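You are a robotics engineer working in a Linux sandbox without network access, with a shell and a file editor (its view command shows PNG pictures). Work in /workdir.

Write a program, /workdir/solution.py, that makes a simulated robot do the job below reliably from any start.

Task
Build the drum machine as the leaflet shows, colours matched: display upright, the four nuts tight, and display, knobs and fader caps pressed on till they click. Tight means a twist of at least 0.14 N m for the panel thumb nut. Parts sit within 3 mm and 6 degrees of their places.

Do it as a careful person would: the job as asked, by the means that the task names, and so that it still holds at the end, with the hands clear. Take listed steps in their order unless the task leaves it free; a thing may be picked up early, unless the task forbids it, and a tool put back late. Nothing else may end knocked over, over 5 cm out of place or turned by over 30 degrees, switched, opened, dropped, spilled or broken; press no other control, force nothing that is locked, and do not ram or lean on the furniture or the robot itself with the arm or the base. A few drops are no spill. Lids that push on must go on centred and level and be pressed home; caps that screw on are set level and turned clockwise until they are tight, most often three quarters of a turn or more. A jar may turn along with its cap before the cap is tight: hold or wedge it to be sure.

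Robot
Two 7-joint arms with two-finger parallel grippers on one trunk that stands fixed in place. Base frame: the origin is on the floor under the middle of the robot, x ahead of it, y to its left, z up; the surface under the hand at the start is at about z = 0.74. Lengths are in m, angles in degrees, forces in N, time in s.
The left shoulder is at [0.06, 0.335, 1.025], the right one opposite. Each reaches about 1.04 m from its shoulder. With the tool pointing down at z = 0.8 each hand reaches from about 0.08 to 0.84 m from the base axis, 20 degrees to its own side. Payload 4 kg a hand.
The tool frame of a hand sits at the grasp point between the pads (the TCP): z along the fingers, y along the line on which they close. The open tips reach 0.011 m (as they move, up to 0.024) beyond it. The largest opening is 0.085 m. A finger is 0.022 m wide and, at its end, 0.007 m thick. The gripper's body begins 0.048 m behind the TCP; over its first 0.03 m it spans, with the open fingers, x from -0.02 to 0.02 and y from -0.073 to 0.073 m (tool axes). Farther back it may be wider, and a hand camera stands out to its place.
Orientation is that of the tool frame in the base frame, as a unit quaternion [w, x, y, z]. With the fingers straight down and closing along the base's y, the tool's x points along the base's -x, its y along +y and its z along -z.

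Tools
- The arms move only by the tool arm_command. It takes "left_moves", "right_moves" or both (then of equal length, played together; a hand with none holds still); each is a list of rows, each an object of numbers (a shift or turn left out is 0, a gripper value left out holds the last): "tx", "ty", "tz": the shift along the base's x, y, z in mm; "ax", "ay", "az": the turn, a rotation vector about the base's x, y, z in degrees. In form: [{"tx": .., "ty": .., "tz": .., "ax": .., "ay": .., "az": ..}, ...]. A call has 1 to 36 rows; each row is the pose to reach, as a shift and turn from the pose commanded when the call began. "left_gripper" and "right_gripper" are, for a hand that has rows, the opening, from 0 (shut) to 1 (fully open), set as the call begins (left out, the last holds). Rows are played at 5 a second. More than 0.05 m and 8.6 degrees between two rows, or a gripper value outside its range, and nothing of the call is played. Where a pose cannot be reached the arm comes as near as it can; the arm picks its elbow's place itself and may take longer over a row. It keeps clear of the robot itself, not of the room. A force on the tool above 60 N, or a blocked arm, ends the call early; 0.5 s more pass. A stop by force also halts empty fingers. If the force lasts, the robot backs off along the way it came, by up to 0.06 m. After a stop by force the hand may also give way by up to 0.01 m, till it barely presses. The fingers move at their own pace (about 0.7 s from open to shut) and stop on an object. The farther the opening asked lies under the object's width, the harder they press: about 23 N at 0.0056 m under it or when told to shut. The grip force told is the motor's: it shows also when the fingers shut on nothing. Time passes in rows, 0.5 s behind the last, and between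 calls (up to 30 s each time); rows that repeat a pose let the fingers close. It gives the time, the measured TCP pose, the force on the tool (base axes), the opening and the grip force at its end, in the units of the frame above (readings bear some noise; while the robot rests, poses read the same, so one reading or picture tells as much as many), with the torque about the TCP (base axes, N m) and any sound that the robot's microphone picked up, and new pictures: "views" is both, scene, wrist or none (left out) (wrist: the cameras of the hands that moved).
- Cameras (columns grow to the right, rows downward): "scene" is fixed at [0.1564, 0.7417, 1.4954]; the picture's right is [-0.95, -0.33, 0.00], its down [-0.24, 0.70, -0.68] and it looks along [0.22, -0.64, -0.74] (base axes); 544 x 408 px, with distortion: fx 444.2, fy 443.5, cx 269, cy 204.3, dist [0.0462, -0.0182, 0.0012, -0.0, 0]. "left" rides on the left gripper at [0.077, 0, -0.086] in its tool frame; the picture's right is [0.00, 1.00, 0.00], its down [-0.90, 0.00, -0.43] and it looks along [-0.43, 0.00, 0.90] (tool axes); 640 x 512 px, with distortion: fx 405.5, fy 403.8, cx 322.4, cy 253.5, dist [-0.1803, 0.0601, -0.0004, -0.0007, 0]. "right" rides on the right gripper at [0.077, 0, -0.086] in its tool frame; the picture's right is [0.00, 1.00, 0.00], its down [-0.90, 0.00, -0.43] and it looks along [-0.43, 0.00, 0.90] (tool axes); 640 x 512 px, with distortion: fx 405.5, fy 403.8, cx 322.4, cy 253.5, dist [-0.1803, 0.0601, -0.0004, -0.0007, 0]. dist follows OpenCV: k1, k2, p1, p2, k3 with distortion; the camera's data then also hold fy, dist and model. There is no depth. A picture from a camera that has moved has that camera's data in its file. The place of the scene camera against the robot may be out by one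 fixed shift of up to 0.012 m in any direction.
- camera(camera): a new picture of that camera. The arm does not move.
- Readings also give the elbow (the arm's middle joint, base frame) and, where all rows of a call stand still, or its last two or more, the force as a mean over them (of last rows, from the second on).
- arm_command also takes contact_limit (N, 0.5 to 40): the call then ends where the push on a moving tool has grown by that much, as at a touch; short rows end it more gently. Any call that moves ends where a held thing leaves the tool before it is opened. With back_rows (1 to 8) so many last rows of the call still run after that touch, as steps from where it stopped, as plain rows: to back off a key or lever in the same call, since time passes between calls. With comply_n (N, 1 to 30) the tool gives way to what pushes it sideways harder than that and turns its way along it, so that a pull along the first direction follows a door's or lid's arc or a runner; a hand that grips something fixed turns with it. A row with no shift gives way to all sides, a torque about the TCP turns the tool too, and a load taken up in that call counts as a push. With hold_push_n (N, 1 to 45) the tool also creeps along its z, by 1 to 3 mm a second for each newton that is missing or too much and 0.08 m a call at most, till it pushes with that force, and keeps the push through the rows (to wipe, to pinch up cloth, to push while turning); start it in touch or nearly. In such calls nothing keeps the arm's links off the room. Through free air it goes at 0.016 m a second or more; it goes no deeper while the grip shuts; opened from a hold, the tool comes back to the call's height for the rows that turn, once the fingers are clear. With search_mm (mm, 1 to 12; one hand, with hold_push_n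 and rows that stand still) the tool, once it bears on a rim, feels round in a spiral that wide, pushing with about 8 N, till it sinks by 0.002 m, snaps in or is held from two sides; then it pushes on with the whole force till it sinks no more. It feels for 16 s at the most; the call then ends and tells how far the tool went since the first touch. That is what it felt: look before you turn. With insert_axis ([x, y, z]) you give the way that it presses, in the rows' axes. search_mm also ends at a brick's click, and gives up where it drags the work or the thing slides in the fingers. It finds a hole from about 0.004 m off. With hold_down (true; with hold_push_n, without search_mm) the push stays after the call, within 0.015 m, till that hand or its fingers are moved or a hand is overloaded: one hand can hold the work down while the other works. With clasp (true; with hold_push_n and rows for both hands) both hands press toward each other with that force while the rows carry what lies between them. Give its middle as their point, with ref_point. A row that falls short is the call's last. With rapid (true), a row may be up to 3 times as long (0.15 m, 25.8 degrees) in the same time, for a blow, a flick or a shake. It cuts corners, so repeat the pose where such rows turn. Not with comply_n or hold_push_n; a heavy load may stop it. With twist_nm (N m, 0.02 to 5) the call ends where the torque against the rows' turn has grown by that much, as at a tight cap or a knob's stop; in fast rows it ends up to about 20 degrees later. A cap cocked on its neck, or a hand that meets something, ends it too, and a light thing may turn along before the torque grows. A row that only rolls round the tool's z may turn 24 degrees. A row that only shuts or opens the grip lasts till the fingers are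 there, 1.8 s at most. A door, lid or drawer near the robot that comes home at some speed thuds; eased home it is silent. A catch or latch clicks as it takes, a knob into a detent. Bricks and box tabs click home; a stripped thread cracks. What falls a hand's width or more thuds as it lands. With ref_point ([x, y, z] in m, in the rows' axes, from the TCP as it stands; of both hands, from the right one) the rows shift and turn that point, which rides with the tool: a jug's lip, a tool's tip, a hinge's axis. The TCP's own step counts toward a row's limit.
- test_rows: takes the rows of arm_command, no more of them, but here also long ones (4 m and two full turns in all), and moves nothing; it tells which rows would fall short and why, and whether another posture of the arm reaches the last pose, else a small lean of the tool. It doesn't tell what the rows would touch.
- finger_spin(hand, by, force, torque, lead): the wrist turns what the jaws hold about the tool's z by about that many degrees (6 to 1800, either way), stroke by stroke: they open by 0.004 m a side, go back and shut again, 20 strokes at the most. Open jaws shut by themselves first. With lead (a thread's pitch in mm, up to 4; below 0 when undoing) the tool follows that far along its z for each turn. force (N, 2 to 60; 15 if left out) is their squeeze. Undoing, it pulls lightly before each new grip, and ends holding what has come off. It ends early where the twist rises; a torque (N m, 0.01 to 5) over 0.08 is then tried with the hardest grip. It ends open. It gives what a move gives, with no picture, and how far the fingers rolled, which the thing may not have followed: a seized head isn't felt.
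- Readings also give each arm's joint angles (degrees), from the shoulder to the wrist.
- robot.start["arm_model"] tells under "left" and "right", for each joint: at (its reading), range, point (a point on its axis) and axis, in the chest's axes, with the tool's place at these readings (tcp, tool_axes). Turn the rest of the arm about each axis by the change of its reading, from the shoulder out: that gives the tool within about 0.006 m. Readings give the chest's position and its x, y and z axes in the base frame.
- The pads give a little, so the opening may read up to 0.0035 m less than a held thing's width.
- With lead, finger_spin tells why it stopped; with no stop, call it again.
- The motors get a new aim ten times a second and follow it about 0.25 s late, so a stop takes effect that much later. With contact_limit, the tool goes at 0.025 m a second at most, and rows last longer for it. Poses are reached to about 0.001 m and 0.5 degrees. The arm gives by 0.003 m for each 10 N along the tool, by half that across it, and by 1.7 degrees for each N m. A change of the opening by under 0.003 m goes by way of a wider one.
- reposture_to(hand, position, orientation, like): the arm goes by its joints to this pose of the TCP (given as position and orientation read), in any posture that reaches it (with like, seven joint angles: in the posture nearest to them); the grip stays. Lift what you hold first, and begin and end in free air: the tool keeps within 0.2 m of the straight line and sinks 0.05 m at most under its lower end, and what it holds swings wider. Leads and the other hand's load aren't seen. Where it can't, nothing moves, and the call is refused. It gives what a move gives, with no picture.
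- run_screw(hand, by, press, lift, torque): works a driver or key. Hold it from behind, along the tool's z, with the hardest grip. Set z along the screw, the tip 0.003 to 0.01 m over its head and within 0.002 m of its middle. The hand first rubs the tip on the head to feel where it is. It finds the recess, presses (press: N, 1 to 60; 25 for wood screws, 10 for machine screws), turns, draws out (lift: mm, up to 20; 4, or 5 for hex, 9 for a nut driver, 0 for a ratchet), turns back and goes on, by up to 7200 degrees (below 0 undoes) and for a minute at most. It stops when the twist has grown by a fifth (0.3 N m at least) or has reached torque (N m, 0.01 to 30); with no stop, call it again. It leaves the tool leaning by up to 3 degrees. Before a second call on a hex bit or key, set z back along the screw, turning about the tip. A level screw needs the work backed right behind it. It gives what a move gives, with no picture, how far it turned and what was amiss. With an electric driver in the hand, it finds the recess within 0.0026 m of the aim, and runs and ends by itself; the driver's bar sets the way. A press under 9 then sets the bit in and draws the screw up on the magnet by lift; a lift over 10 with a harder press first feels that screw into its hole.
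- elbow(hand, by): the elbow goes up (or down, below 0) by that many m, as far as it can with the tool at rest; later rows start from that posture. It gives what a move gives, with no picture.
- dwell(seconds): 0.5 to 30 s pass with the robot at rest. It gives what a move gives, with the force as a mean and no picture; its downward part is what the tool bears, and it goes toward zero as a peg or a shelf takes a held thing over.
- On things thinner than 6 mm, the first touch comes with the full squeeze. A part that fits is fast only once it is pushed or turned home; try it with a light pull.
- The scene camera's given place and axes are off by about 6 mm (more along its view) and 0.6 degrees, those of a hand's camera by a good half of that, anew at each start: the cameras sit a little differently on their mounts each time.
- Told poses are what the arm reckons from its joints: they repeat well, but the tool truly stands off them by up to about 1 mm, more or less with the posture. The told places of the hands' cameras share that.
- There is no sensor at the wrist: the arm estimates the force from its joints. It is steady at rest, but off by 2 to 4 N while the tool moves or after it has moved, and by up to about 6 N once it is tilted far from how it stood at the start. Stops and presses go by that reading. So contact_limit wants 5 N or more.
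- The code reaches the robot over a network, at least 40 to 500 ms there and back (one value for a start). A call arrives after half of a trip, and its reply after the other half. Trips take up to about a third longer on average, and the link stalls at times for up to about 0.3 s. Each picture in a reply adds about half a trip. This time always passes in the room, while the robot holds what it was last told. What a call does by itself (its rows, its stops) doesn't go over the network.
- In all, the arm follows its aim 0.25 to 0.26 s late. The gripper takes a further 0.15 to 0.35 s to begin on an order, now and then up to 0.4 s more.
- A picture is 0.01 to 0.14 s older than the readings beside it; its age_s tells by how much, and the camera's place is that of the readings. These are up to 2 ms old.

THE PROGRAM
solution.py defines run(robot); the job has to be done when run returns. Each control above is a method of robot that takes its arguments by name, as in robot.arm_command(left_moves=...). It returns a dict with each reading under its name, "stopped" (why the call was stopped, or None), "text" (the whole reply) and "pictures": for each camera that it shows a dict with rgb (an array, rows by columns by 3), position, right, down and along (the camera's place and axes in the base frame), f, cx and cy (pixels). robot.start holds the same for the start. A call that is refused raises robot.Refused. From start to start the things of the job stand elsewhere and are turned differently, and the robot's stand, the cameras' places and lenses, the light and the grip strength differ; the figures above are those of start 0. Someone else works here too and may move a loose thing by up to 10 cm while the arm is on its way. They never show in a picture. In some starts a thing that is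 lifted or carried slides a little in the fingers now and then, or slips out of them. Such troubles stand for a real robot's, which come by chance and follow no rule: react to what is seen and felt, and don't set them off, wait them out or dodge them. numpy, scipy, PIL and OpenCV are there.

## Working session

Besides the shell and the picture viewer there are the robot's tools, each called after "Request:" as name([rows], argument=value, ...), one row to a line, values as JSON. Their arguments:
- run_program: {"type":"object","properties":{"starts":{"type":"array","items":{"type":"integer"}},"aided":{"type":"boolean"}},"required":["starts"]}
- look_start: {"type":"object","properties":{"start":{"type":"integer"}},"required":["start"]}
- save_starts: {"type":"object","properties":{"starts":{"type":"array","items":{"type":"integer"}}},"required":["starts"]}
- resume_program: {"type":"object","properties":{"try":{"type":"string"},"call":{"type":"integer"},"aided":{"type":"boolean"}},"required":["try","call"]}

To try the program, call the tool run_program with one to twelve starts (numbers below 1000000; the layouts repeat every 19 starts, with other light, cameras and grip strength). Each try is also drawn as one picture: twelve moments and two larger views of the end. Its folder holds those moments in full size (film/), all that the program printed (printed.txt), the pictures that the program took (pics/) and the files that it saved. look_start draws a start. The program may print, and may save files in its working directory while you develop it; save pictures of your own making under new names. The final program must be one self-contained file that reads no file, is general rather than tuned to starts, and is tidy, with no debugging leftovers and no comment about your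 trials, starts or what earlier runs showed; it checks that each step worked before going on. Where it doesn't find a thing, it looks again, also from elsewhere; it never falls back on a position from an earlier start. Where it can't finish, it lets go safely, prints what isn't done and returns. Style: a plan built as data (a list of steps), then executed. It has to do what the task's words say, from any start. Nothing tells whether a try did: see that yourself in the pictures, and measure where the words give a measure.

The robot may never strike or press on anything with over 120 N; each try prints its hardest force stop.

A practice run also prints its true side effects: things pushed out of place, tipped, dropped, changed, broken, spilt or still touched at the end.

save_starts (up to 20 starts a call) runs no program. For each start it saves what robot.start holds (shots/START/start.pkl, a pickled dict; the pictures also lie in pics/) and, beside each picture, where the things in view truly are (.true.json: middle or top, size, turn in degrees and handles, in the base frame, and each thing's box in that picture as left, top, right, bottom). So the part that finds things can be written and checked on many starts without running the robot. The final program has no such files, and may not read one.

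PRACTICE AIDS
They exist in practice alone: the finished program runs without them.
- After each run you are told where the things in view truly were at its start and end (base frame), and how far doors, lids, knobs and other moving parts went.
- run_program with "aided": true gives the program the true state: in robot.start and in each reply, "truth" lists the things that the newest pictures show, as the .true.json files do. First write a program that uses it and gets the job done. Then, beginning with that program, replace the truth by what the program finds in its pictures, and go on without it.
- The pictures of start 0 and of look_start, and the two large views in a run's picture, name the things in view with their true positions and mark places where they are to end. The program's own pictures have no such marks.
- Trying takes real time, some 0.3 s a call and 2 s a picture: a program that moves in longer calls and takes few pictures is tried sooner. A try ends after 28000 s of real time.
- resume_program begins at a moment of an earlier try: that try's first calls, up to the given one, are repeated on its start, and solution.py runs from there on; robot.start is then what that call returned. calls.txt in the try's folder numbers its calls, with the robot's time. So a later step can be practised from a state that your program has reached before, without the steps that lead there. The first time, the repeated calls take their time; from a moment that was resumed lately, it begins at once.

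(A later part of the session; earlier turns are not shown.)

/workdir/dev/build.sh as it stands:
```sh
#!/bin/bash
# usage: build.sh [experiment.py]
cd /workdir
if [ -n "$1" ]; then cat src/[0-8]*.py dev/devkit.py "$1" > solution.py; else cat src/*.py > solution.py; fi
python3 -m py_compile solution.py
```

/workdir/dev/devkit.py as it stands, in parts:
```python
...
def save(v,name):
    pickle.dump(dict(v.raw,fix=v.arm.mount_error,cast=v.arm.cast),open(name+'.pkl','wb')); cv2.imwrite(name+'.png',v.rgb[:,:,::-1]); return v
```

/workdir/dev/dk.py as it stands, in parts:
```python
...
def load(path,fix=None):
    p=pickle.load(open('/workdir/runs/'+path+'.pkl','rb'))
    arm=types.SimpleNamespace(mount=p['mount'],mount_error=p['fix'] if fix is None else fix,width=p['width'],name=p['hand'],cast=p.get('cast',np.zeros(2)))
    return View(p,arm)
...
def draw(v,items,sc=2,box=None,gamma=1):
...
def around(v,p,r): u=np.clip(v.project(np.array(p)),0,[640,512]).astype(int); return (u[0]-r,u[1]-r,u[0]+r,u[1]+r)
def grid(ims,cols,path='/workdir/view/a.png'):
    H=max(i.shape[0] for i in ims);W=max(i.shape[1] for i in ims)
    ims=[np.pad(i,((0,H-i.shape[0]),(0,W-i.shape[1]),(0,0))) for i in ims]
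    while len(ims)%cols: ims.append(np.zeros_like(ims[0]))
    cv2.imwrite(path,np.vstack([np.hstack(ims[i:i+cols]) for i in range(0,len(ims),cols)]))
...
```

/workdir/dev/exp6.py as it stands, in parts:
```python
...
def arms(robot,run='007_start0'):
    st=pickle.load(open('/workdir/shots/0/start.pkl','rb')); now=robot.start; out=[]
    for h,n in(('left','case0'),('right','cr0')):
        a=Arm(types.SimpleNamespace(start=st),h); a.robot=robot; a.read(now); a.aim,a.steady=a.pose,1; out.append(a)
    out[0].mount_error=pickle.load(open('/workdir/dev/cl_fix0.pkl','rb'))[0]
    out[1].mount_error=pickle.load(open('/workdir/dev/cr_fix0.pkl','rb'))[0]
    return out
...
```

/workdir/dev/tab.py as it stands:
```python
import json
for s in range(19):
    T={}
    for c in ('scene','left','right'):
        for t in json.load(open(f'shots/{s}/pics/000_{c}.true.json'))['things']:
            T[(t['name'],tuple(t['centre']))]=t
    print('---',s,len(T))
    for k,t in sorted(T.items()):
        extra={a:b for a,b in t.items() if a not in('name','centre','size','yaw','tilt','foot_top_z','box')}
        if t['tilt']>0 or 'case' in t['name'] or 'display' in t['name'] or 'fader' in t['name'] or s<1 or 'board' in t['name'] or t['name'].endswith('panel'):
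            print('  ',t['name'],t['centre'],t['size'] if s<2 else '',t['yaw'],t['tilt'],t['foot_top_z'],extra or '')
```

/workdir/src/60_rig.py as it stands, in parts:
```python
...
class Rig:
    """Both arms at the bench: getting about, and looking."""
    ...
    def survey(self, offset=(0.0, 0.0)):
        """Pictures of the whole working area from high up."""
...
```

Request:
run_program(starts=[1,3], aided=true)

```text
start 1: the program ran to its end; ended at 566 s after 135 calls; force stops 0; side effects: none; picture: runs/018_start1/film.png
truly, at the start (base frame, m): drum machine case middle [0.48, -0.06, 0.769], turned -90.0 degrees; drum circuit board middle [0.5, 0.23, 0.776], turned -90.0 degrees; red drum pad middle [0.283, 0.348, 0.759], turned 1.0 degrees; orange drum pad middle [0.354, 0.024, 0.759], turned 155.0 degrees; yellow drum pad middle [0.276, -0.072, 0.759], turned 139.0 degrees; red drum pad middle [0.24, -0.009, 0.75], turned 74.0 degrees; orange drum pad middle [0.307, 0.205, 0.759], turned 157.0 degrees; yellow drum pad middle [0.255, 0.042, 0.756], turned -159.0 degrees; drum machine panel middle [0.497, -0.35, 0.777], turned -90.0 degrees; tempo display middle [0.245, 0.096, 0.751], turned 91.0 degrees; panel thumb nut middle [0.377, 0.15, 0.755], turned -22.0 degrees; panel thumb nut middle [0.339, -0.116, 0.755], turned -42.0 degrees; panel thumb nut middle [0.255, 0.188, 0.748], turned 16.0 degrees; panel thumb nut middle [0.608, -0.082, 0.749], turned 93.0 degrees; red encoder knob middle [0.229, -0.247, 0.749], turned -49.0 degrees; yellow encoder knob middle [0.378, -0.471, 0.758], turned -174.0 degrees
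truly, at the end (base frame, m): drum machine case middle [0.48, -0.06, 0.769], turned -90.0 degrees; drum circuit board middle [0.5, 0.23, 0.776], turned -90.0 degrees; red drum pad middle [0.283, 0.348, 0.759], turned 1.0 degrees; orange drum pad middle [0.354, 0.024, 0.759], turned 155.0 degrees; yellow drum pad middle [0.276, -0.072, 0.759], turned 139.0 degrees; red drum pad middle [0.24, -0.009, 0.75], turned 74.0 degrees; orange drum pad middle [0.307, 0.205, 0.759], turned 157.0 degrees; yellow drum pad middle [0.255, 0.042, 0.756], turned -159.0 degrees; drum machine panel middle [0.497, -0.35, 0.777], turned -90.0 degrees; tempo display middle [0.245, 0.096, 0.751], turned 91.0 degrees; panel thumb nut middle [0.377, 0.15, 0.755], turned -22.0 degrees; panel thumb nut middle [0.339, -0.116, 0.755], turned -42.0 degrees; panel thumb nut middle [0.255, 0.188, 0.748], turned 16.0 degrees; panel thumb nut middle [0.608, -0.082, 0.749], turned 93.0 degrees; red encoder knob middle [0.229, -0.247, 0.749], turned -49.0 degrees; yellow encoder knob middle [0.378, -0.471, 0.758], turned -174.0 degrees
right 0.91 [0.96 0.93 0.93 0.95 0.95 0.95] [-1.3   1.2   0.92  0.13  0.26 -0.47] [ 497.21 -349.64  763.74] hd -89.60 tilt 0.08
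left 0.76 [0.78 0.77 0.79 0.78 0.78 0.83] [-1.03 -3.31 -2.02  0.01  0.15 -0.27] [500.01 229.35 762.91] hd -89.66 tilt 0.13
case 0.7150313367829221 [480.86 -61.85 748.7 ] hd -89.68 tilt 0.00
18 cands; cpu 8.155577216
time 543.4 566.4

start 3: the program ran to its end; ended at 536 s after 136 calls; force stops 0; side effects: none; picture: runs/018_start3/film.png
truly, at the start (base frame, m): drum machine case middle [0.62, 0.004, 0.769], turned -95.0 degrees; drum circuit board middle [0.6, 0.28, 0.776], turned -90.0 degrees; red drum pad middle [0.419, 0.4, 0.759], turned -143.0 degrees; orange drum pad middle [0.345, 0.221, 0.755], turned 16.0 degrees; yellow drum pad middle [0.416, 0.128, 0.759], turned -7.0 degrees; red drum pad middle [0.395, -0.05, 0.759], turned -9.0 degrees; orange drum pad middle [0.437, 0.345, 0.759], turned -27.0 degrees; yellow drum pad middle [0.381, 0.299, 0.759], turned 5.0 degrees; drum machine panel middle [0.597, -0.3, 0.777], turned -90.0 degrees; tempo display middle [0.341, 0.108, 0.751], turned -79.0 degrees; panel thumb nut middle [0.343, 0.167, 0.746], turned 70.0 degrees; panel thumb nut middle [0.33, -0.084, 0.746], turned 32.0 degrees; panel thumb nut middle [0.339, 0.067, 0.746], turned 157.0 degrees; panel thumb nut middle [0.456, -0.055, 0.755], turned -75.0 degrees; red encoder knob middle [0.493, -0.146, 0.758], turned -170.0 degrees; yellow encoder knob middle [0.474, 0.048, 0.758], turned 116.0 degrees
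truly, at the end (base frame, m): drum machine case middle [0.62, 0.004, 0.769], turned -95.0 degrees; drum circuit board middle [0.6, 0.28, 0.776], turned -90.0 degrees; red drum pad middle [0.419, 0.4, 0.759], turned -143.0 degrees; yellow drum pad middle [0.416, 0.128, 0.759], turned -7.0 degrees; red drum pad middle [0.395, -0.05, 0.759], turned -9.0 degrees; orange drum pad middle [0.437, 0.345, 0.759], turned -27.0 degrees; drum machine panel middle [0.597, -0.3, 0.777], turned -90.0 degrees; panel thumb nut middle [0.33, -0.084, 0.746], turned 32.0 degrees; panel thumb nut middle [0.339, 0.067, 0.746], turned 157.0 degrees; panel thumb nut middle [0.456, -0.055, 0.755], turned -75.0 degrees; red encoder knob middle [0.493, -0.146, 0.758], turned -170.0 degrees; yellow encoder knob middle [0.474, 0.048, 0.758], turned 116.0 degrees; green encoder knob middle [0.398, -0.254, 0.758], turned -109.0 degrees; blue encoder knob middle [0.337, -0.007, 0.749], turned -161.0 degrees
right 0.91 [0.97 0.96 0.96 0.96 0.97 0.93] [ 1.07 -0.17 -3.84 -0.06 -0.21  0.32] [ 596.77 -299.61  763.63] hd -90.21 tilt 0.20
left 0.66 [0.67 0.63 0.67 0.69 0.69 0.7 ] [ 1.91  2.05 -1.11 -0.09  0.23  0.08] [600.57 280.73 762.65] hd -89.90 tilt 0.11
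case 0.6054992113168485 [620.7    5.56 748.7 ] hd -94.53 tilt 0.00
19 cands; cpu 8.684097720999999
time 432.0 535.8
```

```bash
cd /workdir && cat > dev/sheet.py <<'E'
import sys; sys.path.insert(0,'/workdir/dev')
from dk import *
run=sys.argv[1]; w=pickle.load(open(f'/workdir/runs/{run}/world.pkl','rb'))
ims=[]
sel=[int(a) for a in sys.argv[2:]] or range(len(w['cands']))
for n in sel:
    p,c,b=w['cands'][n]
    for i in range(3):
        try: v=load(f'{run}/p{n}_{i}')
        except Exception: ims.append(np.zeros((10,10,3),np.uint8)); continue
        im=draw(v,[],1,around(v,p,66),0.7)
        cv2.putText(im,f'{n}',(2,12),0,.45,(255,255,255),1)
        ims.append(im)
grid(ims,9)
E
python3 dev/sheet.py 018_start1; tail -5 runs/018_start1/calls.txt
```

```text
131 547.4 s arm_command
132 551.6 s arm_command
133 554.6 s arm_command
134 556.2 s arm_command
135 566.4 s reposture_to
```

View /workdir/view/a.png

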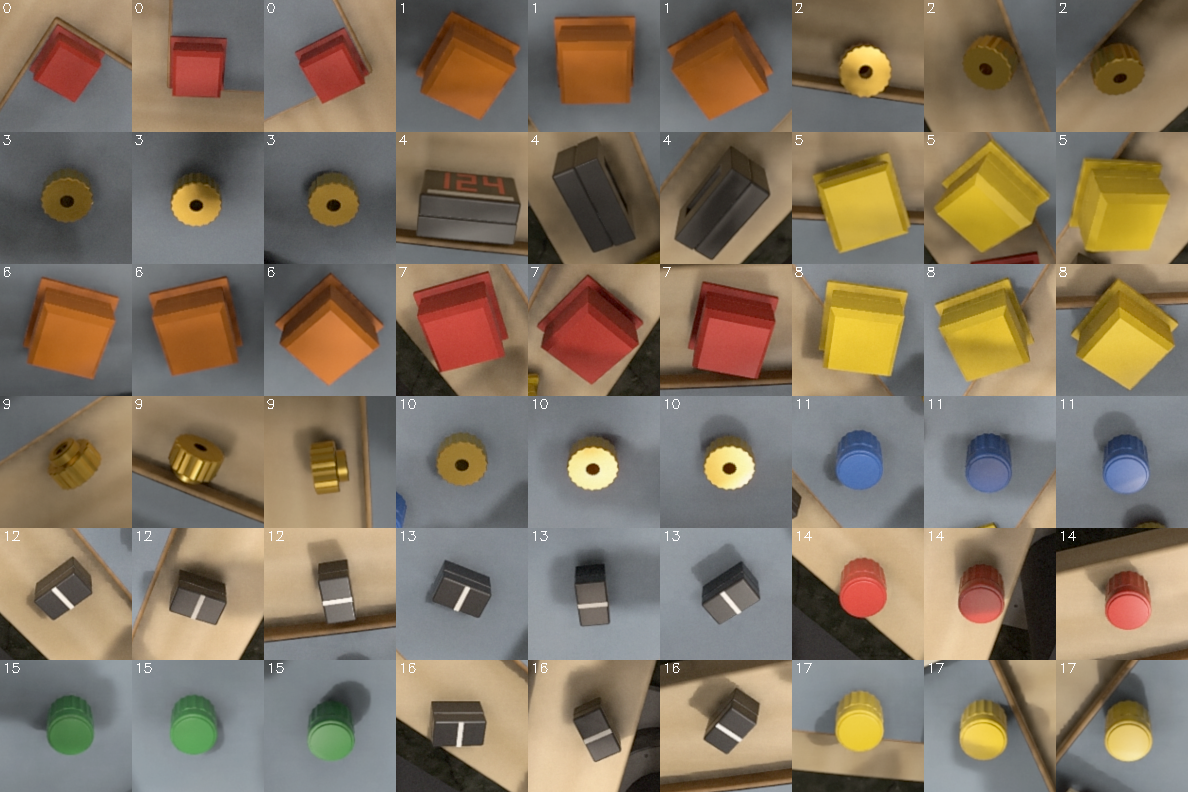

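```bash
cd /workdir && for r in 018_start1 018_start3; do ls -l --time-style=full-iso runs/$r | awk '{print $7,$9}' | sort | sed -n '2,4p;$p'; ls -l --time-style=full-iso runs/$r/pics | awk '{print $7,$9}' | sort | sed -n '2,3p;$p'; done; ls runs; for r in runs/0*; do echo $r $(tail -1 $r/calls.txt) $(ls $r/pics | grep -c png) $(stat -c %y $r/calls.txt | cut -c12-19); done; cat runs/018_start1/calls.txt | head -60
```

```text
00:00:00.000000000 calls.txt
00:00:00.000000000 film.png
18:47:47.850786433 solution.py
19:02:12.318822894 film
00:00:00.000000000 000_left.json
00:00:00.000000000 000_left.png
00:00:00.000000000 170_right.png
00:00:00.000000000 calls.txt
00:00:00.000000000 film.png
18:47:53.202881113 solution.py
19:02:00.702822404 film
00:00:00.000000000 000_left.json
00:00:00.000000000 000_left.png
00:00:00.000000000 170_right.png
002_start1
003_start0
004_start0
005_start0
006_start0
007_start0
008_start0
009_start0
010_start0
011_start0
012_start0
013_start0
014_start0
015_start0
016_start0
016_start1
017_start1
017_start10
018_start1
018_start3
runs/002_start1 3
runs/003_start0 28 34.3 s arm_command 16 00:00:00
runs/004_start0 55 92.7 s arm_command 29 00:00:00
runs/005_start0 119 160.0 s camera 34 00:00:00
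runs/006_start0 49 57.3 s arm_command 3 00:00:00
runs/007_start0 37 82.5 s arm_command 23 00:00:00
runs/008_start0 102 235.5 s arm_command 22 00:00:00
runs/009_start0 102 235.5 s arm_command 1 00:00:00
runs/010_start0 115 265.9 s arm_command 6 00:00:00
runs/011_start0 155 355.5 s arm_command 19 00:00:00
runs/012_start0 186 494.8 s arm_command 11 00:00:00
runs/013_start0 188 590.0 s arm_command 3 00:00:00
runs/014_start0 201 683.2 s arm_command 8 00:00:00
runs/015_start0 251 786.5 s arm_command 12 00:00:00
runs/016_start0 5 11.8 s arm_command 5 00:00:00
runs/016_start1 5 22.5 s arm_command 5 00:00:00
runs/017_start1 18 59.1 s arm_command 11 00:00:00
runs/017_start10 18 49.0 s arm_command 11 00:00:00
runs/018_start1 135 566.4 s reposture_to 77 00:00:00
runs/018_start3 136 535.8 s reposture_to 80 00:00:00
1 13.6 s reposture_to
2 23.0 s reposture_to
3 24.3 s arm_command
4 26.2 s reposture_to
5 27.5 s arm_command
6 31.0 s reposture_to
7 32.2 s arm_command
8 34.4 s reposture_to
9 35.6 s arm_command
10 41.3 s reposture_to
11 49.2 s reposture_to
12 50.5 s arm_command
13 52.4 s reposture_to
14 53.7 s arm_command
15 57.1 s reposture_to
16 58.4 s arm_command
17 60.5 s reposture_to
18 61.7 s arm_command
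19 70.0 s reposture_to
20 71.2 s arm_command
21 74.0 s arm_command
22 77.0 s arm_command
23 80.0 s arm_command
24 82.8 s arm_command
25 87.4 s arm_command
26 89.9 s arm_command
27 95.3 s reposture_to
28 108.6 s reposture_to
29 109.8 s arm_command
30 112.7 s arm_command
31 115.6 s arm_command
32 118.6 s arm_command
33 121.5 s arm_command
34 126.0 s arm_command
35 132.2 s arm_command
36 137.8 s reposture_to
37 139.2 s arm_command
38 143.4 s arm_command
39 146.4 s arm_command
40 148.3 s arm_command
41 151.7 s reposture_to
42 157.3 s reposture_to
43 159.0 s arm_command
44 163.2 s arm_command
45 166.4 s arm_command
46 168.2 s arm_command
47 179.5 s reposture_to
48 181.1 s arm_command
49 183.9 s arm_command
50 187.6 s arm_command
51 189.2 s arm_command
52 200.1 s reposture_to
53 212.5 s reposture_to
54 214.2 s arm_command
55 218.4 s arm_command
56 221.4 s arm_command
57 223.1 s arm_command
58 227.0 s reposture_to
59 232.5 s reposture_to
60 234.2 s arm_commandtail: cannot open 'runs/002_start1/calls.txt' for reading: No such file or directory
stat: cannot statx 'runs/002_start1/calls.txt': No such file or directory
```

```bash
cd /workdir && cat >> dev/devkit.py <<'E'

class Timed:
    def __init__(s,robot): s._r=robot; s.start=robot.start; s.Refused=robot.Refused; s.log=[]; s.t0=_time.time()
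    def __getattr__(s,n):
        f=getattr(s._r,n)
        def g(**k):
            t=_time.time(); r=f(**k); s.log.append((n,round(t-s.t0,1),round(_time.time()-t,2),r.get('time'),len(r.get('pictures',{})))); return r
        return g
E
cat > dev/exp9.py <<'E'
def run(robot):
    robot=Timed(robot)
    rig=Rig(robot); b=rig.bench; L,R=rig.arms
    V=rig.survey()
    for i,v in enumerate(V): save(v,f'sv{i}')
    robot.dwell(seconds=20)
    open('timing.txt','w').write(_time.strftime('%H:%M:%S',_time.gmtime(robot.t0))+'\n'+'\n'.join(map(str,robot.log)))
E
dev/build.sh dev/exp9.py; python3 dev/tab.py | head -60
```

```text
--- 0 16
   drum circuit board [0.55, 0.33, 0.776] [0.24, 0.16, 0.03] -90.0 0 [0.761, 0.791] 
   drum machine case [0.53, 0.04, 0.769] [0.27, 0.172, 0.04] -90.0 0 [0.749, 0.789] 
   drum machine panel [0.547, -0.25, 0.777] [0.25, 0.17, 0.032] -90.0 0 [0.761, 0.792] 
   orange drum pad [0.358, 0.288, 0.759] [0.031, 0.031, 0.021] 57.0 0 [0.749, 0.77] 
   orange drum pad [0.427, 0.221, 0.759] [0.031, 0.031, 0.021] -16.0 0 [0.749, 0.77] 
   panel thumb nut [0.281, -0.159, 0.746] [0.02, 0.02, 0.013] 68.0 0 [0.74, 0.753] 
   panel thumb nut [0.41, 0.053, 0.755] [0.02, 0.02, 0.013] -147.0 0 [0.749, 0.762] 
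   panel thumb nut [0.416, -0.091, 0.755] [0.02, 0.02, 0.013] -123.0 0 [0.749, 0.762] 
   panel thumb nut [0.657, 0.084, 0.749] [0.02, 0.02, 0.013] -89.0 90 [0.736, 0.762] 
   red drum pad [0.305, 0.448, 0.757] [0.031, 0.031, 0.021] 159.0 20 [0.74, 0.773] 
   red drum pad [0.396, 0.153, 0.759] [0.031, 0.031, 0.021] -38.0 0 [0.749, 0.77] 
   red encoder knob [0.343, -0.055, 0.758] [0.018, 0.018, 0.018] 15.0 0 [0.749, 0.767] 
   tempo display [0.322, 0.084, 0.758] [0.036, 0.022, 0.018] -174.0 0 [0.749, 0.766] 
   yellow drum pad [0.303, 0.034, 0.756] [0.031, 0.031, 0.021] -179.0 22 [0.74, 0.771] 
   yellow drum pad [0.431, 0.428, 0.759] [0.031, 0.031, 0.021] 123.0 0 [0.749, 0.77] 
   yellow encoder knob [0.395, -0.158, 0.758] [0.018, 0.018, 0.018] 6.0 0 [0.749, 0.767] 
--- 1 16
   drum circuit board [0.5, 0.23, 0.776] [0.24, 0.16, 0.03] -90.0 0 [0.761, 0.791] 
   drum machine case [0.48, -0.06, 0.769] [0.27, 0.172, 0.04] -90.0 0 [0.749, 0.789] 
   drum machine panel [0.497, -0.35, 0.777] [0.25, 0.17, 0.032] -90.0 0 [0.761, 0.792] 
   panel thumb nut [0.255, 0.188, 0.748] [0.02, 0.02, 0.013] 16.0 21 [0.737, 0.759] 
   panel thumb nut [0.608, -0.082, 0.749] [0.02, 0.02, 0.013] 93.0 90 [0.736, 0.762] 
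   tempo display [0.245, 0.096, 0.751] [0.036, 0.022, 0.018] 91.0 90 [0.74, 0.762] 
   yellow drum pad [0.255, 0.042, 0.756] [0.031, 0.031, 0.021] -159.0 19 [0.74, 0.773] 
--- 2 16
   drum circuit board [0.612, 0.388, 0.776]  -89.0 0 [0.761, 0.791] 
   drum machine case [0.595, 0.098, 0.769]  -89.0 0 [0.749, 0.789] 
   drum machine panel [0.615, -0.192, 0.777]  -89.0 0 [0.761, 0.792] 
   panel thumb nut [0.365, 0.329, 0.749]  87.0 90 [0.736, 0.762] 
   tempo display [0.341, 0.069, 0.749]  167.0 0 [0.74, 0.757] 
   yellow drum pad [0.457, 0.527, 0.758]  116.0 25 [0.74, 0.776] 
--- 3 16
   drum circuit board [0.6, 0.28, 0.776]  -90.0 0 [0.761, 0.791] 
   drum machine case [0.62, 0.004, 0.769]  -95.0 0 [0.749, 0.789] 
   drum machine panel [0.597, -0.3, 0.777]  -90.0 0 [0.761, 0.792] 
   orange drum pad [0.345, 0.221, 0.755]  16.0 18 [0.74, 0.77] 
   panel thumb nut [0.339, 0.067, 0.746]  157.0 180 [0.74, 0.753] 
   tempo display [0.341, 0.108, 0.751]  -79.0 90 [0.74, 0.762] 
--- 4 16
   drum circuit board [0.55, 0.43, 0.776]  -90.0 0 [0.761, 0.791] 
   drum machine case [0.53, 0.14, 0.769]  -90.0 0 [0.749, 0.789] 
   drum machine panel [0.547, -0.15, 0.777]  -90.0 0 [0.761, 0.792] 
   red drum pad [0.305, 0.497, 0.757]  75.0 20 [0.74, 0.773] 
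   tempo display [0.287, 0.155, 0.749]  98.0 0 [0.74, 0.757] 
--- 5 16
   drum circuit board [0.55, 0.38, 0.776]  -90.0 0 [0.761, 0.791] 
   drum machine case [0.53, 0.09, 0.769]  -90.0 0 [0.749, 0.789] 
   drum machine panel [0.547, -0.2, 0.777]  -90.0 0 [0.761, 0.792] 
   tempo display [0.298, 0.147, 0.753]  -175.0 16 [0.74, 0.767] 
   yellow drum pad [0.305, 0.352, 0.756]  -85.0 25 [0.74, 0.773] 
--- 6 16
   drum circuit board [0.5, 0.28, 0.776]  -90.0 0 [0.761, 0.791] 
   drum machine case [0.48, -0.01, 0.769]  -90.0 0 [0.749, 0.789] 
   drum machine panel [0.497, -0.3, 0.777]  -90.0 0 [0.761, 0.792] 
   orange drum pad [0.25, 0.404, 0.755]  -82.0 21 [0.74, 0.771] 
   panel thumb nut [0.252, 0.332, 0.749]  89.0 90 [0.736, 0.762] 
   tempo display [0.366, 0.194, 0.758]  -150.0 0 [0.749, 0.766] 
   yellow drum pad [0.258, 0.02, 0.757]  -56.0 21 [0.74, 0.775] 
--- 7 16
Exception ignored on flushing sys.stdout:
BrokenPipeError: [Errno 32] Broken pipe
```

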